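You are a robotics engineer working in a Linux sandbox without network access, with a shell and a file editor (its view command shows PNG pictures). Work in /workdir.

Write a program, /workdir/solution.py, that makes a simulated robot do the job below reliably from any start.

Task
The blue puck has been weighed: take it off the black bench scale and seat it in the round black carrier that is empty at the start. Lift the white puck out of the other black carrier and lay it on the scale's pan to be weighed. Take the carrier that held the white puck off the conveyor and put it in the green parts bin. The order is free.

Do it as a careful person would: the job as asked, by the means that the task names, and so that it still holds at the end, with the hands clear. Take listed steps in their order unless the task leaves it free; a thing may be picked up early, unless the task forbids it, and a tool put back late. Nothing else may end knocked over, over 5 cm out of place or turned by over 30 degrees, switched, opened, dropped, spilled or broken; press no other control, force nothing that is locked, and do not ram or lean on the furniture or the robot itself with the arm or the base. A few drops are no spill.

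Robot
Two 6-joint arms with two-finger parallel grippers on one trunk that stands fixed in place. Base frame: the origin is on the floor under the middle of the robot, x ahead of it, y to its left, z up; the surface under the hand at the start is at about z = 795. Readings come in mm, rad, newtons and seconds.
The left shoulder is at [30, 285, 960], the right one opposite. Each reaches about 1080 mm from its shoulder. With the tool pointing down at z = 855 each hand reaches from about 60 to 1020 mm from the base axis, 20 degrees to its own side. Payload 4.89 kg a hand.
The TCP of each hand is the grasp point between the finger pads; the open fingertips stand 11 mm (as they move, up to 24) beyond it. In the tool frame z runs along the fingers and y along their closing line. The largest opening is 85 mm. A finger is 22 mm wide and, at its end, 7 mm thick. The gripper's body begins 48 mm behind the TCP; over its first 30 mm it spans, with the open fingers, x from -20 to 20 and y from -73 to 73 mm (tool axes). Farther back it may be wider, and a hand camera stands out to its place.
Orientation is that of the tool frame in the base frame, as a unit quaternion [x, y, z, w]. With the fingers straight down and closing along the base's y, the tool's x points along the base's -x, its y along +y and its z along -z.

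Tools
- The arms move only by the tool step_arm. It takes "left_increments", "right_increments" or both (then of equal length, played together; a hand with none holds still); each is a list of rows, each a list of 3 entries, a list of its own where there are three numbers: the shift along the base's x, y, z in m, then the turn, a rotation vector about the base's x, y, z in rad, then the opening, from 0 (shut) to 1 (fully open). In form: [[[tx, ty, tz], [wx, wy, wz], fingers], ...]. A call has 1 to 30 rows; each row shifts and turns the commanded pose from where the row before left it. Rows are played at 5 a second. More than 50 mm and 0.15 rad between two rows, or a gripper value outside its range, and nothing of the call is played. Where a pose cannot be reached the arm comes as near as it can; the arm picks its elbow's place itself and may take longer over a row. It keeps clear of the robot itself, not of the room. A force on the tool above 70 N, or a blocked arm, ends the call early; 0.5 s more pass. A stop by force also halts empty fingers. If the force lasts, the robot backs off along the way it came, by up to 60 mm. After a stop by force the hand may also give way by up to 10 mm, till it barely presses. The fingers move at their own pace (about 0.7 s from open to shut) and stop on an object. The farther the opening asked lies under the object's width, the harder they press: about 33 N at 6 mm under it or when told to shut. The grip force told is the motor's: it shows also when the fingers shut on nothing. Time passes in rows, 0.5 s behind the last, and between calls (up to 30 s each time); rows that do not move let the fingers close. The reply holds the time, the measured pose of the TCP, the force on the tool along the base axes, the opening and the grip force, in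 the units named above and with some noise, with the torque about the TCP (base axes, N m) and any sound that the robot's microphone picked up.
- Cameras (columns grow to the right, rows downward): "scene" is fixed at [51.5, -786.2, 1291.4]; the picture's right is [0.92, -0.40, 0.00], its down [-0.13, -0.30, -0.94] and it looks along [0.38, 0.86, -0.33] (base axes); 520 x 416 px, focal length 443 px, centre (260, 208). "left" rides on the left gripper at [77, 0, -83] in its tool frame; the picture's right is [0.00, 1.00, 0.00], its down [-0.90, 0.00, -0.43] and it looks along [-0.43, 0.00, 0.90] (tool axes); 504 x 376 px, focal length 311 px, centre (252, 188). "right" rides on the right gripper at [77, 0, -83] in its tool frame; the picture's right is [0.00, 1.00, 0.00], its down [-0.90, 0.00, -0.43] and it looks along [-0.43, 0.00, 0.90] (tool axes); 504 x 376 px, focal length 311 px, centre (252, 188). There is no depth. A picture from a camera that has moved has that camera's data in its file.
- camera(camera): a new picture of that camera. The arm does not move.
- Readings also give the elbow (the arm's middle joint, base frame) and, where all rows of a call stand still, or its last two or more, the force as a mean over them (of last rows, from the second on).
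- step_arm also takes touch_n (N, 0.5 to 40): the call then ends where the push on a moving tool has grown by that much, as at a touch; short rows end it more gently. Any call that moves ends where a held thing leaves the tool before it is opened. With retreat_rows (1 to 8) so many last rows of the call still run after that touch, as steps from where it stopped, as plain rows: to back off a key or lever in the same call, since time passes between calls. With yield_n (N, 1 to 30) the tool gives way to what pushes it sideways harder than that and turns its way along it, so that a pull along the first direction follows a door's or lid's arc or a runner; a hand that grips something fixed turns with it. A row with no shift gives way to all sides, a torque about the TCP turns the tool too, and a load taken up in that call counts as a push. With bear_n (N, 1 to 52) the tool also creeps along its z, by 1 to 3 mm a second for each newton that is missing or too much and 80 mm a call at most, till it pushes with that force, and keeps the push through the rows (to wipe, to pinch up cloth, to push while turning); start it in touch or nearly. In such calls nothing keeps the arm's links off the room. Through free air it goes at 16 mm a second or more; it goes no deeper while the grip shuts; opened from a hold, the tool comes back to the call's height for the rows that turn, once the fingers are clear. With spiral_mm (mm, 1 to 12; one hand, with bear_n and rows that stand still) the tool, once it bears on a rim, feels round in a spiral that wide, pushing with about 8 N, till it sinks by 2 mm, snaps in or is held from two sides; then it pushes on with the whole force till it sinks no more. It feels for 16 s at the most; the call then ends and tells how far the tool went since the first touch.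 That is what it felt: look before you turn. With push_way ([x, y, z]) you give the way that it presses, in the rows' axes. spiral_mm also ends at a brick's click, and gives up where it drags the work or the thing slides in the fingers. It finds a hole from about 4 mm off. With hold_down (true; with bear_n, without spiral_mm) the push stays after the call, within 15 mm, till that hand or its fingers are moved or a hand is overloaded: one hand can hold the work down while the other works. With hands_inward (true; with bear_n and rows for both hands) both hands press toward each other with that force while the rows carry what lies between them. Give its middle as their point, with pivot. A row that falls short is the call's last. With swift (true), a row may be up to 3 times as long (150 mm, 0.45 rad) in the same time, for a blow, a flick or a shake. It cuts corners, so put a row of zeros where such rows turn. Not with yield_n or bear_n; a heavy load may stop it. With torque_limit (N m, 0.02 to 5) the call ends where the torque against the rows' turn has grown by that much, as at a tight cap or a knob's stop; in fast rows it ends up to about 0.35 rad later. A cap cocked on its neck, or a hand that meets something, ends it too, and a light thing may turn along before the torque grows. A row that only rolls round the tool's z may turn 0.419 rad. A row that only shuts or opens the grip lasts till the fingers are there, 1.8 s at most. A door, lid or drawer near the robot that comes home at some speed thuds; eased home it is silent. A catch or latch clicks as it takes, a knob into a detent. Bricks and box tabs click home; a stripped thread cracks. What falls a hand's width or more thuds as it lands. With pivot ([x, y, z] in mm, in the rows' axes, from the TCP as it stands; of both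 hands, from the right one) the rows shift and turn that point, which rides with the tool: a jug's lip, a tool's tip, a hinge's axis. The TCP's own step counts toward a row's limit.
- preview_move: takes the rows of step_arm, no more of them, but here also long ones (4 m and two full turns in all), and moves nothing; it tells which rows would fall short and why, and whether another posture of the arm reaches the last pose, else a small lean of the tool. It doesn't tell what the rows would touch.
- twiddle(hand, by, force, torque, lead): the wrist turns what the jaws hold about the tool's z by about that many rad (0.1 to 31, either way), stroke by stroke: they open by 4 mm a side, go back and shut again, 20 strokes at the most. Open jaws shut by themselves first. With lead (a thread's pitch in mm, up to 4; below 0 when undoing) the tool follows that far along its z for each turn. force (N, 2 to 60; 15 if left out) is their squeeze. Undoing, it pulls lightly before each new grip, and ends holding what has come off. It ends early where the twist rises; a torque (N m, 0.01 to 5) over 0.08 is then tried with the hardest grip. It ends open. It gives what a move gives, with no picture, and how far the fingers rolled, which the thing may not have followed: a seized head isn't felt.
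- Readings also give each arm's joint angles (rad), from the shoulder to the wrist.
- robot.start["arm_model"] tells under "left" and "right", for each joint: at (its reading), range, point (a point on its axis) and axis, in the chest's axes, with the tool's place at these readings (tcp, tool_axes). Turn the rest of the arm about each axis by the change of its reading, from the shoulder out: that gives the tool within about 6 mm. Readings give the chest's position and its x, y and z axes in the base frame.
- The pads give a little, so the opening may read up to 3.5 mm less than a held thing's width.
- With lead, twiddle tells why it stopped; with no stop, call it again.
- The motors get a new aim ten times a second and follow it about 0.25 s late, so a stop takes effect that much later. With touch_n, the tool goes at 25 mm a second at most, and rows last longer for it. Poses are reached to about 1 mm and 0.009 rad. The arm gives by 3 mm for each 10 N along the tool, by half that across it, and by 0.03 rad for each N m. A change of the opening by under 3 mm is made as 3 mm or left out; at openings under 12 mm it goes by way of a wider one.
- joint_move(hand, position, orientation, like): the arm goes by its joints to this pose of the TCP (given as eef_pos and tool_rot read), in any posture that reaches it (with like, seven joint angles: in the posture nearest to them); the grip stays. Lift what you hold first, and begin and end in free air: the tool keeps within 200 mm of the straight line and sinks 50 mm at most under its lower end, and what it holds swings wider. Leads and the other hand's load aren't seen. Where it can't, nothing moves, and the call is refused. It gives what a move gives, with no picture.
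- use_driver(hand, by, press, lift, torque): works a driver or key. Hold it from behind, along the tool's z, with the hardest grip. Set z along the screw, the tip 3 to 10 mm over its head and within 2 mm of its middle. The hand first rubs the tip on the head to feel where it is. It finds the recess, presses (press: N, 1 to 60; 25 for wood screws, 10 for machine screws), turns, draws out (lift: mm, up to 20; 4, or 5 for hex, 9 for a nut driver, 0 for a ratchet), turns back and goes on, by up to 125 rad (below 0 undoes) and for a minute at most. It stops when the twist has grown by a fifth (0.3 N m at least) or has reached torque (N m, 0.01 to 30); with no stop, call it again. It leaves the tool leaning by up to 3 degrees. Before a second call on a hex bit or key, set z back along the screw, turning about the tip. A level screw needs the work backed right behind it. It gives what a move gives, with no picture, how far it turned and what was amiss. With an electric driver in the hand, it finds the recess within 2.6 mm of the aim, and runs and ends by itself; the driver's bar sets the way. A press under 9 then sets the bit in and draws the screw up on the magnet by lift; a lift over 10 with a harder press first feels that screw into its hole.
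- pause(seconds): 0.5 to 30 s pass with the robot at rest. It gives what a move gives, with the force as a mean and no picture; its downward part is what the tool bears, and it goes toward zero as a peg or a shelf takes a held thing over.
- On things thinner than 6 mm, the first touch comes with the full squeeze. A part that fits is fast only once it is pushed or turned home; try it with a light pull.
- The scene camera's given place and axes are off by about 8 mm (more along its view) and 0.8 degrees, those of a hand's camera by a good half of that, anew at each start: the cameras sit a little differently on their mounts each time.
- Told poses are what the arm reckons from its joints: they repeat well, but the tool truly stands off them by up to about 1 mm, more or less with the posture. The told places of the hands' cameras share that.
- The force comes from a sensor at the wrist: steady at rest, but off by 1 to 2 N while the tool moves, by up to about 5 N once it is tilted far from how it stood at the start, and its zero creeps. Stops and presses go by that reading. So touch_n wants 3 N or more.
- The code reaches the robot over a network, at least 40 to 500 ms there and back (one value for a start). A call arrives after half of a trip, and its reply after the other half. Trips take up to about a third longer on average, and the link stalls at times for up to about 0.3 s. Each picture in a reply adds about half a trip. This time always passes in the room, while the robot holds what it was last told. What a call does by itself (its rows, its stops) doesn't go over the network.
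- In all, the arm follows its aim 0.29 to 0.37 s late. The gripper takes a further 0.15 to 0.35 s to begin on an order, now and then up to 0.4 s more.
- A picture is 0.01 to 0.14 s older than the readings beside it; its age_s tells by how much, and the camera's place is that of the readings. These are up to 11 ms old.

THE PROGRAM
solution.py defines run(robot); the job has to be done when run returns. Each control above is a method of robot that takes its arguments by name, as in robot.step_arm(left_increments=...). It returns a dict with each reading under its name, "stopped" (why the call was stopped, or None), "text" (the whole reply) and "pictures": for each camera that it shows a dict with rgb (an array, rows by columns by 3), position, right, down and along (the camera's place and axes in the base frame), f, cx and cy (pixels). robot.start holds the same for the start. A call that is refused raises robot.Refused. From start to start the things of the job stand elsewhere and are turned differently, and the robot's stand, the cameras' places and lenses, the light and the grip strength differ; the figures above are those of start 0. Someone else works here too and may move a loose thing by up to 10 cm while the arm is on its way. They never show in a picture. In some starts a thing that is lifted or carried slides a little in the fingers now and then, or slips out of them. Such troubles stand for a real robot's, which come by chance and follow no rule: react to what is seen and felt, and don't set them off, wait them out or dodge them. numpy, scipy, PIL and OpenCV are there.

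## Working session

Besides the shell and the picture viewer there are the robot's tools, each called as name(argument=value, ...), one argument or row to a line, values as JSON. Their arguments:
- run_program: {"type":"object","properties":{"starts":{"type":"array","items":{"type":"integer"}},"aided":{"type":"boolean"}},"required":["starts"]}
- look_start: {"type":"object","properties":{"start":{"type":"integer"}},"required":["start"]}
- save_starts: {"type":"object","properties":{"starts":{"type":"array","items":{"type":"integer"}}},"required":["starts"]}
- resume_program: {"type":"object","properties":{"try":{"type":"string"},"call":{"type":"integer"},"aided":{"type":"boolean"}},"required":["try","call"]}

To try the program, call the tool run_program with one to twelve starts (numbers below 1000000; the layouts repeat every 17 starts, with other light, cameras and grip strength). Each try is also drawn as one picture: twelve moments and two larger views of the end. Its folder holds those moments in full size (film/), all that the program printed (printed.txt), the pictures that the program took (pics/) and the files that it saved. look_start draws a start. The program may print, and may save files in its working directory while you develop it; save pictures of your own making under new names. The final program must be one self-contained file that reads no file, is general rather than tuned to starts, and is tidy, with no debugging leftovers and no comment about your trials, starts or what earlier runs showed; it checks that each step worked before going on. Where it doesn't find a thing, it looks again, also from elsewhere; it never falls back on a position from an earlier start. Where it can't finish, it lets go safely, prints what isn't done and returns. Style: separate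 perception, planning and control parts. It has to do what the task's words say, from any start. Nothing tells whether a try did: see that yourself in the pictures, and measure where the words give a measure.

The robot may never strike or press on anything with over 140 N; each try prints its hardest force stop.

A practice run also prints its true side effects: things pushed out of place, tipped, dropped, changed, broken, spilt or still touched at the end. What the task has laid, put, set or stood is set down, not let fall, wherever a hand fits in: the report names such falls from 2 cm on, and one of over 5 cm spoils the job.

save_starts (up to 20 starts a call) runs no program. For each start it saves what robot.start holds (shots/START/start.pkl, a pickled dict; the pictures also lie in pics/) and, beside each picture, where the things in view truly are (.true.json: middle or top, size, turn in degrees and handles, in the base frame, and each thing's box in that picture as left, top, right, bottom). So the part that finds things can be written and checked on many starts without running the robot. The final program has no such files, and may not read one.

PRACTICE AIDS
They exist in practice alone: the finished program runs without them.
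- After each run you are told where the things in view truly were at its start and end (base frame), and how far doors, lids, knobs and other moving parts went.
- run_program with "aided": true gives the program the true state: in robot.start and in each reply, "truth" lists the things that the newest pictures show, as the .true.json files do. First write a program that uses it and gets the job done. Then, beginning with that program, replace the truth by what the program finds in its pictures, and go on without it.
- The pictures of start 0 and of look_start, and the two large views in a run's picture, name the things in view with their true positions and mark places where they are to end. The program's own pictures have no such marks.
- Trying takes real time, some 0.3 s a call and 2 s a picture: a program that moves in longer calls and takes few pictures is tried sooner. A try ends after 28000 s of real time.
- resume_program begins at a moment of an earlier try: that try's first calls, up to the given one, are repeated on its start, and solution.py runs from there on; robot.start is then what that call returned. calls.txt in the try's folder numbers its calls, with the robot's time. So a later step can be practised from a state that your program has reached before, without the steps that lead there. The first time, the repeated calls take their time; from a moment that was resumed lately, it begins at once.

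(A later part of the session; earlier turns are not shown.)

```bash
cd /workdir; ls runs | tail -5; grep "DROP\|FOUND\|IMPASSE\|PRINT" runs/075_start*/log.txt | cut -c1-260; cat dev/exp_gate.py
```

```text
074_start157
075_start0
075_start13
075_start3
075_start4
runs/075_start0/log.txt:PRINT Setback: the white puck slipped out of the fingers.
runs/075_start0/log.txt:DROP white puck -113 [([-308, -249, 822], 0), ([-300, 123, 804], 180)]
runs/075_start0/log.txt:FOUND white puck [-300, 122, 806] 0
runs/075_start0/log.txt:PRINT Setback: the white puck slipped out of the fingers.
runs/075_start0/log.txt:PRINT Setback: the white puck slipped out of the fingers.
runs/075_start0/log.txt:DROP white puck -119 [([-308, -249, 822], 0), ([-170, 126, 804], 0)]
runs/075_start0/log.txt:FOUND white puck [-169, 125, 803] 0
runs/075_start0/log.txt:PRINT Setback: the white puck slipped out of the fingers.
runs/075_start0/log.txt:DROP white puck -109 [([-308, -249, 822], 0), ([-61, 121, 955], 0)]
runs/075_start0/log.txt:FOUND white puck [-60, 121, 953] 0
runs/075_start0/log.txt:DROP white puck -116 [([-308, -249, 822], 0), ([-318, 126, 804], 180)]
runs/075_start0/log.txt:FOUND white puck [-318, 125, 806] 0
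runs/075_start0/log.txt:DROP white puck -100 [([-308, -249, 822], 0), ([-69, 121, 955], 180)]
runs/075_start0/log.txt:FOUND white puck [-68, 121, 954] 0
runs/075_start0/log.txt:PRINT Setback: the white puck slipped out of the fingers.
runs/075_start0/log.txt:PRINT Setback: there is no room to set the conveyor's carrier down.
runs/075_start0/log.txt:PRINT Setback: there is no room to set the conveyor's carrier down.
runs/075_start0/log.txt:PRINT Setback: there is no room to set the conveyor's carrier down.
runs/075_start0/log.txt:PRINT Setback: there is no room to set the conveyor's carrier down.
runs/075_start0/log.txt:PRINT Setback: the conveyor's carrier slipped out of the fingers.
runs/075_start0/log.txt:PRINT Setback: there is no room to set the conveyor's carrier down.
runs/075_start0/log.txt:PRINT Setback: there is no room to set the conveyor's carrier down.
runs/075_start13/log.txt:DROP white puck -131 [([-312, -247, 822], 0), ([-223, 220, 833], 90)]
runs/075_start13/log.txt:FOUND white puck [-220, 218, 828] 89
runs/075_start13/log.txt:DROP white puck -118 [([-312, -247, 822], 0), ([-210, 118, 804], 0)]
runs/075_start13/log.txt:FOUND white puck [-208, 117, 804] 0
runs/075_start13/log.txt:DROP white puck -111 [([-312, -247, 822], 0), ([-82, 123, 955], 0)]
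runs/075_start13/log.txt:FOUND white puck [-80, 121, 954] 0
runs/075_start13/log.txt:DROP white puck -101 [([-312, -247, 822], 0), ([-63, 122, 955], 0)]
runs/075_start13/log.txt:FOUND white puck [-61, 121, 954] 0
runs/075_start13/log.txt:DROP white puck -117 [([-312, -247, 822], 0), ([-80, 122, 955], 0)]
runs/075_start13/log.txt:FOUND white puck [-78, 121, 954] 0
runs/075_start13/log.txt:DROP conveyor's carrier -114 [([-84, 119, 952], 0), ([-260, -420, 801], 0)]
runs/075_start13/log.txt:FOUND conveyor's carrier [-81, 118, 952] 0
runs/075_start13/log.txt:DROP conveyor's carrier -139 [([-85, 125, 952], 0), ([-260, -420, 801], 0)]
runs/075_start13/log.txt:FOUND conveyor's carrier [-82, 124, 952] 0
runs/075_start13/log.txt:DROP conveyor's carrier -140 [([-119, 102, 845], 86), ([-260, -420, 801], 0)]
runs/075_start13/log.txt:IMPASSE conveyor's carrier the conveyor's carrier is nowhere to be seen
runs/075_start13/log.txt:PRINT Setback: the conveyor's carrier is nowhere to be seen.
runs/075_start3/log.txt:PRINT Setback: the white puck slipped out of the fingers.
runs/075_start3/log.txt:DROP white puck -123 [([-309, -250, 822], 0), ([-206, 125, 804], 180)]
runs/075_start3/log.txt:FOUND white puck [-206, 126, 804] 0
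runs/075_start3/log.txt:DROP white puck -118 [([-309, -250, 822], 0), ([-78, 120, 955], 180)]
runs/075_start3/log.txt:FOUND white puck [-78, 121, 954] 0
runs/075_start3/log.txt:PRINT Setback: the white puck slipped out of the fingers.
runs/075_start3/log.txt:DROP white puck -128 [([-309, -250, 822], 0), ([-76, 122, 955], 180)]
runs/075_start3/log.txt:FOUND white puck [-75, 122, 954] 0
runs/075_start3/log.txt:DROP white puck -105 [([-309, -250, 822], 0), ([-68, 123, 955], 180)]
runs/075_start3/log.txt:FOUND white puck [-68, 123, 954] 0
runs/075_start3/log.txt:DROP white puck -98 [([-309, -250, 822], 0), ([-44, 122, 955], 180)]
runs/075_start3/log.txt:FOUND white puck [-43, 122, 954] 0
runs/075_start3/log.txt:DROP conveyor's carrier -127 [([-118, 128, 844], 83), ([-364, -485, 801], 0)]
runs/075_start3/log.txt:IMPASSE conveyor's carrier the conveyor's carrier is nowhere to be seen
runs/075_start3/log.txt:PRINT Setback: the conveyor's carrier is nowhere to be seen.
runs/075_start4/log.txt:DROP white puck -118 [([-307, -250, 822], 0), ([-76, 122, 955], 0)]
runs/075_start4/log.txt:FOUND white puck [-77, 122, 953] 0
runs/075_start4/log.txt:DROP white puck -132 [([-307, -250, 822], 0), ([-225, 133, 804], 180)]
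runs/075_start4/log.txt:FOUND white puck [-227, 134, 806] 6
runs/075_start4/log.txt:DROP white puck -113 [([-307, -250, 822], 0), ([-184, 122, 804], 0)]
runs/075_start4/log.txt:FOUND white puck [-185, 123, 802] 0
runs/075_start4/log.txt:DROP white puck -100 [([-307, -250, 822], 0), ([-75, 122, 955], 0)]
runs/075_start4/log.txt:FOUND white puck [-77, 123, 953] 0
runs/075_start4/log.txt:DROP white puck -115 [([-307, -250, 822], 0), ([-76, 122, 955], 0)]
runs/075_start4/log.txt:FOUND white puck [-77, 122, 953] 0
runs/075_start4/log.txt:PRINT Setback: there is no room to set the white puck down.
runs/075_start4/log.txt:DROP conveyor's carrier -129 [([-79, 125, 952], 0), ([-417, -444, 801], 0)]
runs/075_start4/log.txt:FOUND conveyor's carrier [-81, 126, 951] 0
runs/075_start4/log.txt:DROP conveyor's carrier -130 [([-257, 124, 813], 166), ([-417, -444, 801], 0)]
runs/075_start4/log.txt:FOUND conveyor's carrier [-257, 124, 815] 0
runs/075_start4/log.txt:PRINT Setback: the fingers met something on their way down to the conveyor's carrier.
runs/075_start4/log.txt:IMPASSE conveyor's carrier no hand can get at the conveyor's carrier
runs/075_start4/log.txt:PRINT Setback: no hand can get at the conveyor's carrier.


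def run(robot):
  try:
    import random
    P = _Proxy(robot); job = Job(P); room = job.room
    job.survey()
    rnd = random.Random(int(abs(robot.start['left_eef_pos'][0])*1000) + int(robot.start['pictures']['left']['rgb'].sum()))
    W = room.conveyor.origin
    for name, count in ((WHITE, 5), (SPARE, 3)):
      done = 0
      for i in range(count + 4):
        if done == count: break
        try:
            job.locate(name)
            arm = job.pick(name) if name == WHITE else job.pick_spare()
            foot = W + UP*(BELT_Z - TABLE_Z + (8 if name == WHITE else 0)) + [-20, 122, 0]
            job.hover_to_set(arm, level_settings(arm.load, foot, tool_yaw(arm.pose)), ROUTE_MARGIN)
            c = arm.load.carried_by(arm.pose).centre
            way = -heading(0); R = arm.load.kind.radius
            xdrop = W[0] - 105 - rnd.uniform(-10, R - 10)
            dist = (xdrop - c[0]) / way[0]
            n = max(1, int(round((dist - 55) / 30)))
            rows = [[(way * (dist - 55) / n / 1000).tolist(), [0, 0, 0], 0.0]] * n
            rows += [[(way * 0.03).tolist(), [0, 0, 0], 1.0 if name == WHITE else 0.35]] * 4
            arm.opening_asked = FULL_OPENING if name == WHITE else 30
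            held = arm.load; arm.load = None
            arm.play(rows)
            room.note_fall(name, held.carried_by(arm.pose))
            P.pause(seconds=2); done += 1
            job.look_at(name, W + [-140, 122, 0], 420)
            _L('DROP', name, round(xdrop - W[0]), [(_r(np.array(t['centre']) - W * [1, 1, 0]), t.get('tilt')) for t in P.truth if t['name'] == ('puck' if name == WHITE else 'puck carrier')])
            job.locate(name)
            d = room.things[name]
            _L('FOUND', name, _r(d.centre - W * [1, 1, 0]), round(np.degrees(d.tilt)))
        except Impasse as e:
            _L('IMPASSE', name, e); job.recover(e); break
        except Setback as e:
            job.recover(e)
      if name == WHITE:
        try:
            job.locate(name); arm = job.pick(name); job.put_aside(arm) if False else job.set_down(arm, job.hover_to_set(arm, level_settings(arm.load, W + [-440, -400, 0], 0), ROUTE_MARGIN))
        except Setback as e: job.recover(e)
  except Exception: print(_tb.format_exc()[-900:])
def print(*a): _L('PRINT', *a)
```

```bash
cd /workdir; wc -l src/*; cat src/0_head.py src/2_room.py
```

```text
  237 src/0_head.py
  486 src/1_perception.py
  147 src/2_room.py
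  404 src/3_planning.py
  174 src/4_control.py
  405 src/5_job.py
 1853 total
"""Seat the blue puck, lay the white puck on the scale, and bin the carrier that held it.

Lengths are in mm and angles in rad, in the robot's base frame unless a name says otherwise.
The parts are: dimensions and geometry, perception, planning, control, and the job itself.
"""
from dataclasses import dataclass, replace
from functools import cached_property, lru_cache, partial
from itertools import combinations, islice, product
from typing import Callable

import cv2
import numpy as np
from scipy.optimize import minimize
from scipy.sparse.csgraph import dijkstra
from scipy.spatial.transform import Rotation

# ======================================================================================
# Dimensions and geometry
# ======================================================================================

TABLE_Z, BELT_Z = 795.0, 945.0
UP = np.array([0.0, 0.0, 1.0])

RECESS_DEPTH = 5.0                           # of the hollow in a carrier that takes a puck
SCALE_LENGTH, SCALE_WIDTH, SCALE_HEIGHT = 220.0, 170.0, 18.0
PAN_OFFSET, PAN_HALF_WIDTH = 18.0, 70.0      # the pan's middle lies away from the display
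DISPLAY_OFFSET, DISPLAY_SIZE = 86.0, (24.5, 60.5)
BUTTON_ASIDE, BUTTON_RADIUS = 55.0, 10.0     # the tare button lies beside the display
BIN_LENGTH, BIN_WIDTH, BIN_HEIGHT = 235.0, 150.0, 125.0
BIN_WALL, BIN_FLOOR, BIN_FRONT_HEIGHT = 7.0, 4.0, 65.0

# The station, as x, y and z ranges from the spot on the table under the carrier's stopping place.
CONVEYOR_PARTS = [((-110, 500), (-900, 900), (97, 150)),     # belts and frame
                  ((-118, 500), (-320, -90), (97, 150)),     # the cross belt's end
                  ((-114, 500), (68, 900), (0, 150)),        # left leg
                  ((-112, 500), (-900, -265), (0, 150)),     # right leg
                  ((-152, 0), (175, 450), (0, 130)),         # motor cover
                  ((-142, 200), (-900, -415), (0, 105)),     # control panel
                  ((50, 500), (-115, -62), (150, 198)),      # guide rail
                  ((115, 500), (-115, 900), (150, 230))]     # fittings behind the belt
TABLE_AREA = ((-530, -160), (-500, 210))     # where a disc lies well within the table's edges
PLACE_SPACING = 25.0
BELT_FRONT, FRAME_FRONT = -80.0, -122.0      # x up to which the belt surely bears, and may overhang

FULL_OPENING = 85.0
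PAD_HALF_WIDTH, PAD_THICKNESS = 11.0, 7.0
ARM_AXIS = (60.0, 420.0)                     # x and sideways distance of the upright axis of each arm
WRIST_BACK, WRIST_INSET = 242.0, 134.0       # the wrist lies behind the TCP, inside the arm's plane
WRIST_LINKS = [((-60, 155), (-55, 55), (-55, 55)), ((45, 155), (55, 205), (-55, 55))]   # with a margin
SHOULDER = ((-210, 0), (-55, 55), (895, 960))                # out of the arm's plane, along it, and up


@dataclass(frozen=True)
class Kind:
    """A sort of round thing, and the picture channel in which it stands out."""
    name: str
    radius: float
    height: float
    channel: str


BLUE_PUCK = Kind("blue puck", 38.0, 19.0, "blueness")
WHITE_PUCK = Kind("white puck", 38.0, 19.0, "brightness")
CARRIER = Kind("carrier", 50.0, 13.0, "darkness")


@dataclass(frozen=True)
class Pose:
    """A frame: its origin, and its axes as the columns of a matrix."""
    origin: np.ndarray
    axes: np.ndarray

    @property
    def yaw(self):
        return bearing(self.axes[:, 0])

    def to_outer(self, points):
        return np.asarray(points) @ self.axes.T + self.origin

    def to_inner(self, points):
        return (np.asarray(points) - self.origin) @ self.axes

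    def __matmul__(self, inner):
        return Pose(self.to_outer(inner.origin), self.axes @ inner.axes)

    def inverse(self):
        return Pose(-self.origin @ self.axes, self.axes.T)

    def shifted(self, shift):
        return Pose(self.origin + shift, self.axes)

    def advanced(self, length):
        return self.shifted(length * self.axes[:, 2])

    def at_height(self, z):
        return self.shifted(UP * (z - self.origin[2]))


@dataclass(frozen=True)
class Disc:
    """A puck or carrier.

    support is the share of its outline that a picture bore out.
    """
    kind: Kind
    centre: np.ndarray
    normal: np.ndarray
    support: float = 0.0

    @property
    def tilt(self):
        return float(np.arccos(min(1.0, abs(self.normal[2]))))

    @property
    def stands(self):
        return self.tilt > np.pi / 4

    @property
    def lowest(self):
        return (self.centre[2] - self.kind.height / 2 * np.cos(self.tilt)
                - self.kind.radius * np.sin(self.tilt))

    @property
    def is_on_table(self):
        return self.lowest < TABLE_Z + 6

    @property
    def foot(self):
        """The spot on the table under its middle."""
        return np.array([*self.centre[:2], TABLE_Z])

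    @property
    def top(self):
        return self.centre + self.normal * self.kind.height / 2

    @property
    def corners(self):
        return np.vstack([self.circle(self.kind.radius, side * self.kind.height / 2) for side in (-1, 1)])

    def distance(self, points):
        axial = (points - self.centre) @ self.normal
        radial = np.linalg.norm(points - self.centre - axial[..., None] * self.normal, axis=-1)
        return outside(np.stack([radial - self.kind.radius, abs(axial) - self.kind.height / 2], -1))

    def is_near(self, other):
        return (np.linalg.norm(self.centre - other.centre) < 8
                and np.linalg.norm(self.normal - other.normal) < 0.1)

    def carried_by(self, pose):
        return replace(self, centre=pose.to_outer(self.centre), normal=pose.axes @ self.normal)

    def laid_on(self, foot):
        return Disc(self.kind, foot + self.kind.height / 2 * UP, UP)

    def circle(self, radius, lift, count=72):
        """Points of a circle about the disc's axis, lift above its middle."""
        angles = np.arange(count) * 2 * np.pi / count
        flat = np.column_stack([radius * np.cos(angles), radius * np.sin(angles),
                                np.full(count, lift)])
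        return flat @ turn_between(UP, self.normal).T + self.centre


@dataclass(frozen=True)
class Block:
    """A box, given by its x, y and z ranges in a frame."""
    frame: Pose
    ranges: tuple

    @property
    def corners(self):
        return self.frame.to_outer(box_corners(*self.ranges))

    def distance(self, points):
        low, high = np.transpose(self.ranges)
        inner = self.frame.to_inner(points)
        return outside(np.maximum(low - inner, inner - high))


def outside(gaps):
    """The distance to a body from the gaps along its axes; below zero inside it."""
    return np.linalg.norm(np.maximum(gaps, 0), axis=-1) + np.minimum(gaps.max(axis=-1), 0)


def turn(vector):
    return Rotation.from_rotvec(vector).as_matrix()


def turn_vector(matrix):
    return Rotation.from_matrix(matrix).as_rotvec()


def turn_between(source, target):
    """The least turn that takes one unit vector to another."""
    axis = np.cross(source, target)
    sine = np.linalg.norm(axis)
    return np.eye(3) if sine < 1e-9 else turn(axis / sine * np.arctan2(sine, source @ target))


def unit(vectors):
    return vectors / np.maximum(np.linalg.norm(vectors, axis=-1, keepdims=True), 1e-9)


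def heading(angle):
    return np.array([np.cos(angle), np.sin(angle), 0.0])


def bearing(vector):
    return float(np.arctan2(vector[1], vector[0]))


def flat_distance(a, b):
    return float(np.linalg.norm((a - b)[:2]))


def on_table(x, y, yaw):
    return Pose(np.array([x, y, TABLE_Z]), turn(UP * yaw))


def box_corners(xs, ys, zs):
    return np.array([[x, y, z] for x in xs for y in ys for z in zs], float)


def box_edges(xs, ys, zs, spacing):
    """Points along a box's edges, at most spacing apart."""
    return np.vstack([np.linspace(a, b, int(np.linalg.norm(b - a) // spacing) + 2)
                      for a, b in combinations(box_corners(xs, ys, zs), 2) if np.sum(a != b) == 1])


def fingertip_reach(opening):
    """How far the fingertips stand beyond the TCP: they swing on 57.5 mm links."""
    return float(np.sqrt(57.5 ** 2 - (opening / 2 - 5.5) ** 2) - 33.0)


def fingertip(side, opening):
    """The middle of a finger's inner tip edge, in the tool frame."""
    return np.array([0.0, side * opening / 2, fingertip_reach(opening)])


# ---- What is known of the room --------------------------------------------------------

BLUE, WHITE, SEAT, SPARE = "blue puck", "white puck", "carrier on the table", "conveyor's carrier"
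SCALE, BIN = "scale", "bin"
KINDS = {BLUE: BLUE_PUCK, WHITE: WHITE_PUCK, SEAT: CARRIER, SPARE: CARRIER}


class Room:
    """Where each thing was last seen: a Disc for pucks and carriers, a frame for scale and bin."""

    def __init__(self):
        self.things = {}
        self.fallen = set()      # names of discs that slipped and have not been set down since
        self.conveyor = None

    def place_of(self, name):
        thing = self.things[name]
        return thing.top if name in KINDS else thing.origin + UP * (60 if name == BIN else SCALE_HEIGHT)

    def spot(self, view, name):
        """Look for a thing in a picture and note it; returns whether it was found."""
        if name == SCALE:
            found = find_scale(view)
        elif name == BIN:
            found = find_bin(view, self.things.get(BIN))
        else:
            found = self.spot_disc(view, name)
        if found is not None:
            self.things[name] = found
            if name == WHITE and self.conveyor is None:
                self.note_conveyor()
        return found is not None

    def spot_disc(self, view, name):
        """The disc, sought first where it was and then all over the picture; or None."""
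        refit = fit_on_table if name == SEAT else fit_lying
        if name in self.things:
            disc = refit(view, self.things[name], slack=9)
            if is_convincing(view, disc, least_shown=0.3) and self.may_be(name, disc):
                return disc
        on_bench, on_belt = (TABLE_Z, TABLE_Z + 25), (BELT_Z, BELT_Z + 12)
        levels = [on_bench, on_belt] if name in (WHITE, SPARE) else [on_bench]
        discs = [disc for level in levels for disc in find_discs(view, KINDS[name], *level)
                 if self.may_be(name, disc)]
        if not discs and name in self.fallen:
            if name == SPARE:
                return find_leaning(view, self.things[BIN])
            discs = [disc for disc in find_standing(view, KINDS[name]) if self.may_be(name, disc)]
        return refit(view, max(discs, key=lambda disc: disc.support), slack=4) if discs else None

    def may_be(self, name, disc):
        """Whether the named thing could lie where this disc was seen."""
        if name == SPARE and SEAT in self.things:
            if flat_distance(disc.centre, self.things[SEAT].centre) < CARRIER.radius:
                return False
        if self.conveyor is None:
            return name != WHITE or is_on_conveyor(disc)
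        if any(Block(self.conveyor, ranges).distance(disc.top) < -5 for ranges in CONVEYOR_PARTS):
            return False
        depth = self.conveyor.to_inner(disc.centre)[0]
        return depth > -140 if is_on_conveyor(disc) else depth < -40

    def note_conveyor(self):
        """The white puck starts at the conveyor's stopping place, in its carrier."""
        x, y, _ = self.things[WHITE].centre
        self.conveyor = on_table(x, y, 0.0)
        self.things[SPARE] = Disc(CARRIER, np.array([x, y, BELT_Z + CARRIER.height / 2]), UP)

    def note_fall(self, name, disc):
        """Expect a disc that was dropped to lie on what was under it."""
        over_belt = self.conveyor is not None and self.conveyor.to_inner(disc.centre)[0] > -110
        self.things[name] = disc.laid_on(disc.foot + over_belt * (BELT_Z - TABLE_Z) * UP)
        self.fallen.add(name)

    def note_push(self, name, shift):
        """Expect a disc that was slid or tipped over by shift to lie flat on the table."""
        self.things[name] = self.things[name].laid_on(self.things[name].foot + shift)

    def obstacles(self, without=()):
        blocks = [Block(on_table(0, 0, 0), ((-2000, 2000), (-2000, 2000), (-100, 0)))]
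        if self.conveyor is not None:
            blocks += [Block(self.conveyor, ranges) for ranges in CONVEYOR_PARTS]
        return blocks + self.loose_things(without)

    def loose_things(self, without=()):
        things = [self.things[name] for name in KINDS if name in self.things and name not in without]
        if BIN in self.things:
            things += [Block(self.things[BIN], slab) for slab in bin_slabs()]
        if SCALE in self.things:
            x, y = SCALE_LENGTH / 2, SCALE_WIDTH / 2
            things.append(Block(self.things[SCALE], ((-x, x), (-y, y), (0, SCALE_HEIGHT))))
        return things

    def depth_under_conveyor(self, points):
        """How far the points reach in under the conveyor; below zero if they stay short of it."""
        if self.conveyor is None:
            return -np.inf
        depths = self.conveyor.to_inner(points)[:, 0] - FRAME_FRONT
        return np.max(depths, where=points[:, 2] < BELT_Z - 45, initial=-np.inf)

    def open_side(self, name, place):
        """The level direction from which a thing at this place shows best; zero if it does from above."""
        if self.depth_under_conveyor(place[None]) > -20:
            return -heading(0)
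        disc = self.things.get(name)
        leans_there = name == SPARE and disc and disc.stands and flat_distance(disc.centre, place) < 20
        return heading(bearing(disc.normal)) if leans_there else np.zeros(3)

    def overhang(self, place):
        """How far a place at the belt's height lies out beyond the part of it that surely bears."""
        if self.conveyor is None or place[2] < BELT_Z:
            return 0.0
        return max(0.0, BELT_FRONT - self.conveyor.to_inner(place)[0])

    def table_places(self):
        xs, ys = (np.arange(*span, PLACE_SPACING) for span in TABLE_AREA)
        return self.conveyor.to_outer(box_corners(xs, ys, [0]))

    def pan_middle(self):
        return self.things[SCALE].to_outer([PAN_OFFSET, 0, SCALE_HEIGHT])

    def tare_button(self):
        return self.things[SCALE].to_outer([-DISPLAY_OFFSET, -BUTTON_ASIDE, SCALE_HEIGHT])

    def lies_on_pan(self, puck):
        offset = (puck.centre - self.pan_middle()) @ self.things[SCALE].axes
        return (abs(offset[:2]).max() < PAN_HALF_WIDTH - puck.kind.radius - 8 and puck.tilt < 0.08
                and abs(offset[2] - puck.kind.height / 2) < 6)

    def lies_in_bin(self, disc):
        inner = self.things[BIN].to_inner(disc.centre)
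        return bool(np.all(abs(inner[:2]) < [BIN_LENGTH / 2, BIN_WIDTH / 2]) and inner[2] < BIN_FRONT_HEIGHT)


def is_on_conveyor(disc):
    return disc.lowest > BELT_Z - 45


def is_seated(view, puck, carrier):
    """Whether the puck lies in the carrier's recess; caught on the rim it is off centre and juts up."""
    puck = fit_disc(view, puck, slack=3, tilt_slack=0.05, sunk=RECESS_DEPTH)
    view.hide_disc(puck)
    carrier = fit_on_table(view, carrier, slack=4)
    jut = puck.corners[:, 2].max() - (carrier.top[2] - RECESS_DEPTH + puck.kind.height)
    return carrier.support > 0.6 and flat_distance(puck.centre, carrier.centre) + jut < 4.5
```

```bash
cd /workdir; cat src/3_planning.py
```

```text
# ======================================================================================
# Planning
# ======================================================================================

HOVER = 34.0             # height over a grasp or a setting place from which the last look is taken
ROUTE_MARGIN, END_MARGIN = 20.0, 5.0
FINGERTIP_RISE = 6.5     # fingertips end this far above a puck's foot, clear of a carrier's rim
PINCH_OPENING, PINCH_RADIUS, RIM_WIDTH = 25.0, 44.0, 12.0
SHORTEST_DRAG, LONGEST_DRAG, TOPPLING_DRAG = 20.0, 90.0, 50.0
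OVERTURN_LENGTH = 130.0  # how far on a carrier comes to lie when it is turned over
YAWS = np.radians(np.arange(-135, 136, 15))
LEANS = np.radians([0, 12, 22, 32, 42, -15, -30, -45])
OUTLINE_SPACING = BIN_WALL - 2.5
WRIST_OUTLINE = np.vstack([box_edges(*link, OUTLINE_SPACING) for link in WRIST_LINKS])
SHOULDER_OUTLINE = box_edges(*SHOULDER, OUTLINE_SPACING)


def tool_axes(yaw, lean=0.0):
    """Fingers down and closing level; they lean toward the heading yaw, the camera is behind."""
    return turn(UP * yaw) @ turn([0, -lean, 0]) @ np.diag([-1.0, 1.0, -1.0])


def tool_yaw(pose):
    return float(np.arctan2(-pose.axes[0, 1], pose.axes[1, 1]))


def sweep(start, goal, step=np.inf, turn_step=np.inf, least_count=1):
    """Poses along the straight way to the goal; the wrist does not turn through its far side."""
    yaws = tool_yaw(start), tool_yaw(goal)
    first, last = (turn(-UP * yaw) @ pose.axes for yaw, pose in zip(yaws, (start, goal)))
    tipping, shift = turn_vector(last @ first.T), goal.origin - start.origin
    angle = np.hypot(yaws[1] - yaws[0], np.linalg.norm(tipping))
    count = int(np.ceil(max(np.linalg.norm(shift) / step, angle / turn_step, least_count)))
    return [Pose(start.origin + share * shift,
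                 turn(UP * np.interp(share, (0, 1), yaws)) @ turn(share * tipping) @ first)
            for share in np.arange(1, count + 1) / count]


def lift_off(pose):
    return [pose.shifted((HOVER + 10) * UP)]


@lru_cache(maxsize=None)
def hand_points(opening):
    """Points that outline the hand, in the tool frame; all but the pads are made a little larger."""
    half, tip = opening / 2, fingertip_reach(opening)
    knuckle = max(66, half + 35)
    boxes = [((-22, 22), (-knuckle, knuckle), (-85, -45)),       # knuckles
             ((-40, 40), (-40, 40), (-142, -78)),                # body
             ((-50, 50), (-50, 50), (-200, -138)),               # wrist
             ((40, 97), (-17, 17), (-116, -78)),                 # camera
             ((-59, -35), (-24, 24), (-122, -79))]               # connector
    finger = [(PAD_HALF_WIDTH, PAD_THICKNESS, (tip - 15, tip)),
              (12, 15, (tip - 35, tip - 13)),
              (18, 32, (-45, tip - 37))]
    boxes += [((-x, x), (side * half, side * (half + thickness)), zs)
              for side in (-1, 1) for x, thickness, zs in finger]
    return np.vstack([box_edges(*box, OUTLINE_SPACING) for box in boxes])


def body_points(opening, load=None):
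    """The hand's points together with those of the disc that it holds."""
    hand = hand_points(round(opening))
    return hand if load is None else np.vstack([hand, load.corners])


def arm_frame(pose, side):
    """The frame on the floor that turns with the arm about its upright axis; x points out of its plane."""
    foot = np.array([ARM_AXIS[0], side * ARM_AXIS[1], 0.0])
    reach = (pose.advanced(-WRIST_BACK).origin - foot)[:2]
    yaw = bearing(reach) + side * np.arccos(max(-1, -WRIST_INSET / np.linalg.norm(reach)))
    return Pose(foot, turn(UP * yaw))


def wrist_points(pose, side):
    """Points that outline the links between hand and forearm, which hang low when the hand leans."""
    outward = arm_frame(pose, side).axes[:, 0]
    backward = side * unit(np.cross(outward, pose.axes[:, 2]))
    axes = np.column_stack([backward, outward, np.cross(backward, outward)])
    return Pose(pose.advanced(-WRIST_BACK).origin, axes).to_outer(WRIST_OUTLINE)


def link_points(pose, side):
    """The wrist's points and those of the shoulder, which may swing in over the table."""
    return np.vstack([wrist_points(pose, side), arm_frame(pose, side).to_outer(SHOULDER_OUTLINE)])


def clearances(poses, body, obstacles):
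    """For each pose and obstacle, the least distance between the body and the obstacle."""
    points = np.array([pose.to_outer(body) for pose in poses])
    return np.column_stack([obstacle.distance(points).min(axis=1) for obstacle in obstacles])


def rank_poses(options, body, obstacles):
    """Of (pose, cost) options, the poses that touch nothing; cheap and roomy ones first."""
    if not options:
        return []
    poses, costs = zip(*options)
    gaps = clearances(poses, body, obstacles)
    costs = np.array(costs) + np.sum(np.clip(1 - gaps / 12, 0, None) ** 2, axis=1) * 4
    return [poses[i] for i in np.argsort(costs, kind="stable") if gaps[i].min() > -1.0]


class Terrain:
    """A floor plan of how high the obstacles stand, as they are and widened by the route margins."""
    CELL, CORNER, SIZE = 2.5, np.array([-400.0, -1200.0]), 960

    def __init__(self, obstacles):
        plan = np.zeros((self.SIZE, self.SIZE), np.float32)
        for corners in sorted((thing.corners for thing in obstacles), key=lambda points: points[:, 2].max()):
            cv2.fillConvexPoly(plan, cv2.convexHull(self.cells(corners)), corners[:, 2].max())
        sizes = [2 * round(margin / self.CELL) + 1 for margin in (0, END_MARGIN, ROUTE_MARGIN)]
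        self.plans = np.array([cv2.dilate(plan, cv2.getStructuringElement(cv2.MORPH_ELLIPSE, (size, size)))
                               for size in sizes])

    def cells(self, points):
        return np.round((points[..., :2] - self.CORNER) / self.CELL).astype(np.int32)

    def height(self, points, plan=0):
        cells = np.clip(self.cells(points), 0, self.SIZE - 1)
        return self.plans[plan, cells[..., 1], cells[..., 0]]

    def covers(self, points):
        return bool(np.any(self.height(points) > points[:, 2] + 1))

    def safe_heights(self, places, poses, outline):
        """For rows of places, the lowest heights at which an arm passes, outlined as at the poses.

        Close to the first and the last pose it may pass nearer to things, since it has to be there.
        """
        from_ends = [np.linalg.norm((places - poses[i].origin)[..., :2], axis=-1) for i in (0, -1)]
        plans = np.where(np.minimum(*from_ends) < 30, 1, 2)
        heights = np.empty(plans.shape)
        for i, pose in enumerate(poses):
            offsets = outline(pose) - pose.origin
            ground = self.height(places[..., i, None, :2] + offsets[:, :2], plans[..., i, None])
            heights[..., i] = np.max(ground - offsets[:, 2], axis=-1)
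        return heights + ROUTE_MARGIN


def plan_route(start, goal, outline, terrain):
    """Waypoints for an empty hand that rise no higher than the things on the way demand."""
    poses = [start, *sweep(start, goal, 15, 0.15)]
    z = terrain.safe_heights(np.array([pose.origin for pose in poses]), poses, outline).max()
    z = max(z, min(start.origin[2], goal.origin[2]))
    return [pose.at_height(z) for pose in (start, goal) if pose.origin[2] < z] + [goal]


def plan_carries(start, goal, outline, load, terrain, loose_things, button):
    """A few routes for a held disc, with one bend and as low as may be; the safest first.

    A route is the safer the less far the disc would fall from it, above all near other things,
    and the less of it leads over the button.
    """
    leg, steps = 20, np.arange(-210, 211, 30)
    poses = [start, *sweep(start, goal, least_count=2 * leg)]
    bends = poses[leg].origin + np.vstack([np.zeros(3), box_corners(steps, steps, [0])])
    places = np.hstack([np.linspace(start.origin, bends, leg, endpoint=False, axis=1),
                        np.linspace(bends, goal.origin, leg + 1, axis=1)])
    rises = np.ceil((terrain.safe_heights(places, poses, outline) - goal.origin[2] - 3) / 6) * 6
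    rises[:, -1] = np.maximum(rises[:, -1], 0)
    rises[:, 0] = np.maximum(rises[:, 0], min(start.origin[2] - goal.origin[2], 0))
    rises = np.minimum(np.maximum.accumulate(rises, 1), np.maximum.accumulate(rises[:, ::-1], 1)[:, ::-1])
    routes = np.repeat(places, 2, axis=1)
    routes[:, 1:-1, 2] = goal.origin[2] + np.repeat(np.maximum(rises[:, :-1], rises[:, 1:]), 2, axis=1)

    centres = (routes[:, :-1] + routes[:, 1:]) / 2 + poses[leg].axes @ load.centre
    falls = centres[..., 2] - load.kind.height / 2 - terrain.height(centres)
    gaps = np.min([thing.distance(centres * [1, 1, 0] + UP * TABLE_Z) for thing in loose_things], axis=0)
    over_button = np.linalg.norm((centres - button)[..., :2], axis=-1) < load.kind.radius + BUTTON_RADIUS
    risks = 25 + falls + 10 * np.clip(1 - gaps / 60, 0, 1) * np.maximum(falls - 30, 0) + 200 * over_button
    costs = np.sum(risks * np.linalg.norm(np.diff(routes, axis=1), axis=-1), axis=1)

    def corners(route):
        at_step = abs(np.diff(route[:, 2])) > 0.5
        return [Pose(route[i], poses[i // 2].axes) for i in range(1, len(route) - 1)
                if at_step[i - 1] or at_step[i] or i == 2 * leg] + [goal]

    return [corners(route) for route in routes[[*np.argsort(costs)[:2], 0]]]


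def look_pose(target, distance, mount, axes):
    """The tool pose that shows the target in the upper part of the picture, clear of the fingers."""
    return Pose(target - axes @ mount.to_outer(distance * unit(np.array([0, -0.19, 1]))), axes)


def look_poses(target, distance, mount, open_side):
    """(pose, cost) options for looking at the target from above, slanting from its open side if any."""
    turns = product(np.radians([0, 45, -45, 90, -90]), np.radians([0, 12, 25, -15]))
    poses = [look_pose(target, distance, mount, tool_axes(*angles)) for angles in turns]
    return [(pose, order - 100 * unit((pose @ mount).origin - target) @ open_side)
            for order, pose in enumerate(poses)]


def side_poses(target, side, mount):
    """Poses that show the target from the left (side 1) or the right (-1), out of the other arm's way."""
    return [look_pose(target, distance, mount, tool_axes(-side * yaw, lean))
            for distance, yaw, lean in product((600, 520), (1.57, 1.1), (0.5, 0.35))]


def puck_grasps(puck):
    """(pose, cost) options for taking a puck across its diameter.

    One that stands on its rim is taken at a slant, so that the opposite slant lays it flat.
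    """
    ways = product([puck.normal], YAWS, LEANS)
    if puck.stands:
        ways = [(face, bearing(-face), -np.pi / 4) for face in (puck.normal, -puck.normal)]
    options = []
    for face, yaw, lean in ways:
        frame = Pose(puck.centre - face * puck.kind.height / 2, turn_between(UP, face))
        axes = tool_axes(yaw, lean)
        tip = heading(yaw) * 5 * np.tan(lean) + UP * (FINGERTIP_RISE + 10 * abs(np.sin(lean)))
        tcp = tip - axes[:, 2] * fingertip_reach(2 * puck.kind.radius)
        options.append((frame @ Pose(tcp, axes), abs(yaw) + 0.8 * abs(lean)))
    return options


def rim_pinches(carrier):
    """(pose, cost) options for taking a carrier by its rim, one fingertip on the recess floor."""
    frame = Pose(carrier.top - carrier.normal * RECESS_DEPTH, turn_between(UP, carrier.normal))
    options = []
    for yaw, lean, side in () if carrier.stands else product(YAWS, LEANS, (1, -1)):
        axes = tool_axes(yaw, lean)
        tip = side * PINCH_RADIUS * axes[:, 1] + 9 * (UP * abs(np.sin(lean)) - heading(yaw) * np.sin(lean))
        tcp = tip - axes[:, 2] * fingertip_reach(PINCH_OPENING)
        options.append((frame @ Pose(tcp, axes), 0.2 * abs(yaw) + 0.5 * side * axes[0, 1] + 5 * abs(lean)))
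    return options


@dataclass(frozen=True)
class Grip:
    """A way of holding a disc."""
    grasps: Callable         # where the fingers may come down
    opening: float           # of the fingers before and after the hold
    width: float             # of the part between them
    probe: float = 0.0       # how much deeper they feel for the floor under them


ACROSS = Grip(puck_grasps, FULL_OPENING, 2 * BLUE_PUCK.radius)
BY_RIM = Grip(rim_pinches, PINCH_OPENING, RIM_WIDTH, probe=4.0)
GRIPS = {BLUE: ACROSS, WHITE: ACROSS, SPARE: BY_RIM}


def free_grasps(room, name, disc):
    """The grasps for which there is room, with the named thing lying as this disc; the best first."""
    grip = GRIPS[name]
    options = [(pose, cost + room.overhang(pose.origin) / 10) for pose, cost in grip.grasps(disc)]
    return rank_poses(options, body_points(grip.opening), room.obstacles(without=[name]))


def setting_pose(load, foot, yaw, tipping=(0.0, 0.0)):
    """The tool pose at which the held disc rests over foot, level but for the tipping."""
    axes = turn(UP * yaw) @ turn([*tipping, 0]) @ turn_between(tool_axes(0) @ load.normal, UP) @ tool_axes(0)
    held = load.carried_by(Pose(np.zeros(3), axes))
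    return Pose(foot - [held.centre[0], held.centre[1], held.lowest], axes)


def level_settings(load, foot, present_yaw):
    """(pose, cost) options for setting the held disc down level."""
    return [(setting_pose(load, foot, yaw), abs(yaw - present_yaw) + 0.5 * abs(yaw))
            for yaw in (present_yaw, *YAWS)]


def bin_settings(load, bin_frame, present_yaw):
    """(pose, cost) options in the bin; tipping the far edge down lifts the camera over the wall."""
    yaws = (bin_frame.yaw + np.arange(4) * np.pi / 2 + np.pi) % (2 * np.pi) - np.pi
    ahead, leftward = unit((tool_axes(0) @ load.centre)[:2])
    options = []
    for yaw, along, pitch, roll in product(yaws[abs(yaws) < YAWS[-1] + 0.1], (-30, -15, 0, 15, 30),
                                           np.radians([9, 13, 17]), np.radians([0, 4, 8])):
        foot = bin_frame.to_outer([along, 0, BIN_FLOOR]) + (4 + 4 * ahead) * heading(yaw)
        pose = setting_pose(load, foot, yaw, (-leftward * pitch, ahead * pitch + roll))
        options.append((pose, 0.1 * abs(yaw - present_yaw) + 0.1 * abs(yaw) + 3 * pitch + 4 * roll))
    return options


def room_around(places, obstacles):
    """How far places on the table, which is the first obstacle, lie from what is beside or over them."""
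    return np.min([obstacle.distance(places + UP * height)
                   for obstacle, height in product(obstacles[1:], (10, 120))], axis=0)


def table_settings(load, present, places, obstacles):
    """(pose, cost) options for putting the held disc aside at one of these places on the table."""
    room = room_around(places, obstacles)
    return [(setting_pose(load, foot, 0.0), flat_distance(foot, present.origin) / 100)
            for foot in places[room > min(load.kind.radius + 25, room.max() - 1)]]


def slides_freely(disc, places, obstacles):
    """For each place on the table, whether the disc gets there in a straight line."""
    room = room_around(np.linspace(disc.foot, places, 20, axis=1), obstacles)
    return np.all(room > np.minimum(room[:, :1] - 1, disc.kind.radius + 2), axis=1) & disc.is_on_table


def ways_out(room, name, plan, bad_places):
    """Ways to slide a disc to where the plan has poses for a hand: first shift, place, and those poses.

    Short ways and those with a wide choice of poses come first; none ends near one of the bad places.
    """
    disc, places, obstacles = room.things[name], room.table_places(), room.obstacles(without=[name])
    apart = np.linalg.norm(places - disc.foot, axis=1) > SHORTEST_DRAG
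    stops = np.vstack([disc.foot, places[apart & (room_around(places, obstacles) > disc.kind.radius + 2)]])
    spans = np.linalg.norm(stops[:, None] - stops, axis=-1)
    linked = spans < 1.5 * PLACE_SPACING
    linked[0] = slides_freely(disc, stops, obstacles)
    lengths, previous = dijkstra(spans * linked, indices=0, return_predecessors=True)

    def first_shift(stop):
        if previous[stop] > 0:
            return first_shift(previous[stop])
        return unit(stops[stop] - disc.foot) * min(spans[0, stop], LONGEST_DRAG)

    ends = ((stop, poses) for stop in np.argsort(lengths) if previous[stop] >= 0
            and np.linalg.norm(stops[stop] - bad_places, axis=1).min() > SHORTEST_DRAG
            and (poses := plan(room, name, disc.laid_on(stops[stop]))))
    while batch := list(islice(ends, 16)):
        for stop, poses in sorted(batch, key=lambda end: lengths[end[0]] - 60 * np.log(len(end[1]))):
            yield first_shift(stop), stops[stop], poses


def ways_down(disc, obstacles):
    """The shifts of a standing disc's crest that topple it; first the one to its roomier side."""
    shifts = np.outer([1, -1], TOPPLING_DRAG * heading(bearing(disc.normal)))
    return shifts[np.argsort(-room_around(disc.foot + shifts, obstacles))]


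def dragging(shift, touch):
    return sweep(touch, touch.shifted(shift), 20)


def free_drags(shift, room, name, disc):
    """Poses in which the shut fingertips rest on a disc and have room to drag it by shift; the best first."""
    obstacles = room.obstacles(without=[name])
    top, span, to_corner = disc.top, disc.kind.radius, PAD_HALF_WIDTH
    if disc.stands:
        top, span, to_corner = max(disc.circle(span, 0), key=lambda point: point[2]), 18.0, 0.0
    options = []
    for yaw, lean, share in product(YAWS, LEANS, (0.3, 0.5, 0.7)):
        axes = tool_axes(yaw, lean)
        tcp = top + share * span * unit(shift) - axes @ [to_corner * np.sign(lean), 0, fingertip_reach(0)]
        options.append((Pose(tcp, axes), abs(yaw) + abs(lean) + share))
    return [touch for touch in rank_poses(options, body_points(0), obstacles)
            if clearances(dragging(shift, touch), body_points(0), obstacles).min() > -1]


def overturning_touches(carrier, places, obstacles):
    """(pose, cost) options for turning over a carrier that lies upside down, toward one of the places.

    It is wider than the open jaws: one fingertip lies against its wall, the other rests on its top.
    """
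    options, slant = [], 0.08
    for yaw, side in product(YAWS, (1, -1)) if carrier.tilt < 0.05 else ():
        way = side * heading(yaw + np.pi / 2)
        landing = carrier.foot + OVERTURN_LENGTH * way[None]
        if np.linalg.norm(places - landing, axis=1).min() < 25 and slides_freely(carrier, landing, obstacles):
            wall = carrier.top - (CARRIER.radius + 0.5) * way - slant * FULL_OPENING * UP
            for lean in LEANS[:3]:
                axes = turn(slant * np.cross(way, UP)) @ tool_axes(yaw, lean)
                corner = fingertip(-side, FULL_OPENING) + [PAD_HALF_WIDTH * np.sign(lean), 0, 0]
                options.append((Pose(wall - axes @ corner, axes), abs(yaw) + 5 * lean))
    return options


class Overturn:
    """The way of the hand that turns a carrier over its far edge, from one of those touches.

    The hand first rolls up with the carrier. Then the closing fingers stand it steep enough for
    its foot not to slide, and the fingertip on its wall draws it over the top.
    """
    ROLL, LAST_TILT, LAST_OPENING = np.radians(60), np.radians(100), 23.0

    def __init__(self, touch):
        side = -np.sign(touch.axes[2, 1])
        self.way = heading(bearing(-side * touch.axes[:, 1]))
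        across, tip = np.cross(UP, self.way), touch.to_outer(fingertip(side, FULL_OPENING))
        foot = np.array([*tip[:2], TABLE_Z]) + 2 * CARRIER.radius * self.way

        def pose_at(tilt, opening):
            axes = turn(min(tilt, self.ROLL) * across) @ touch.axes
            return Pose(foot + turn(tilt * across) @ (tip - foot) - axes @ fingertip(side, opening), axes)

        self.rolling = [pose_at(tilt, FULL_OPENING) for tilt in np.linspace(0, self.ROLL, 19)]
        self.openings = np.geomspace(FULL_OPENING, self.LAST_OPENING, 23)
        self.closing = list(map(pose_at, np.linspace(self.ROLL, self.LAST_TILT, 23), self.openings))
        self.end = self.closing[-1].shifted(TOPPLING_DRAG * self.way)

    @property
    def waypoints(self):
        return [*self.rolling[3::3], *self.closing[11::11], self.end, self.end.advanced(-HOVER)]

    def is_clear(self, obstacles):
        stages = (self.waypoints[:7], FULL_OPENING), (self.waypoints[7:], self.LAST_OPENING + 12)
        return all(clearances(poses, body_points(opening), obstacles).min() > -1 for poses, opening in stages)


def free_overturns(room, name, carrier):
    """The touches from which there is room to turn it over, with the named thing lying as this carrier."""
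    obstacles = room.obstacles(without=[name])
    options = overturning_touches(carrier, room.table_places(), obstacles)
    return [touch for touch in rank_poses(options, body_points(FULL_OPENING), obstacles)
            if Overturn(touch).is_clear(obstacles)]
```

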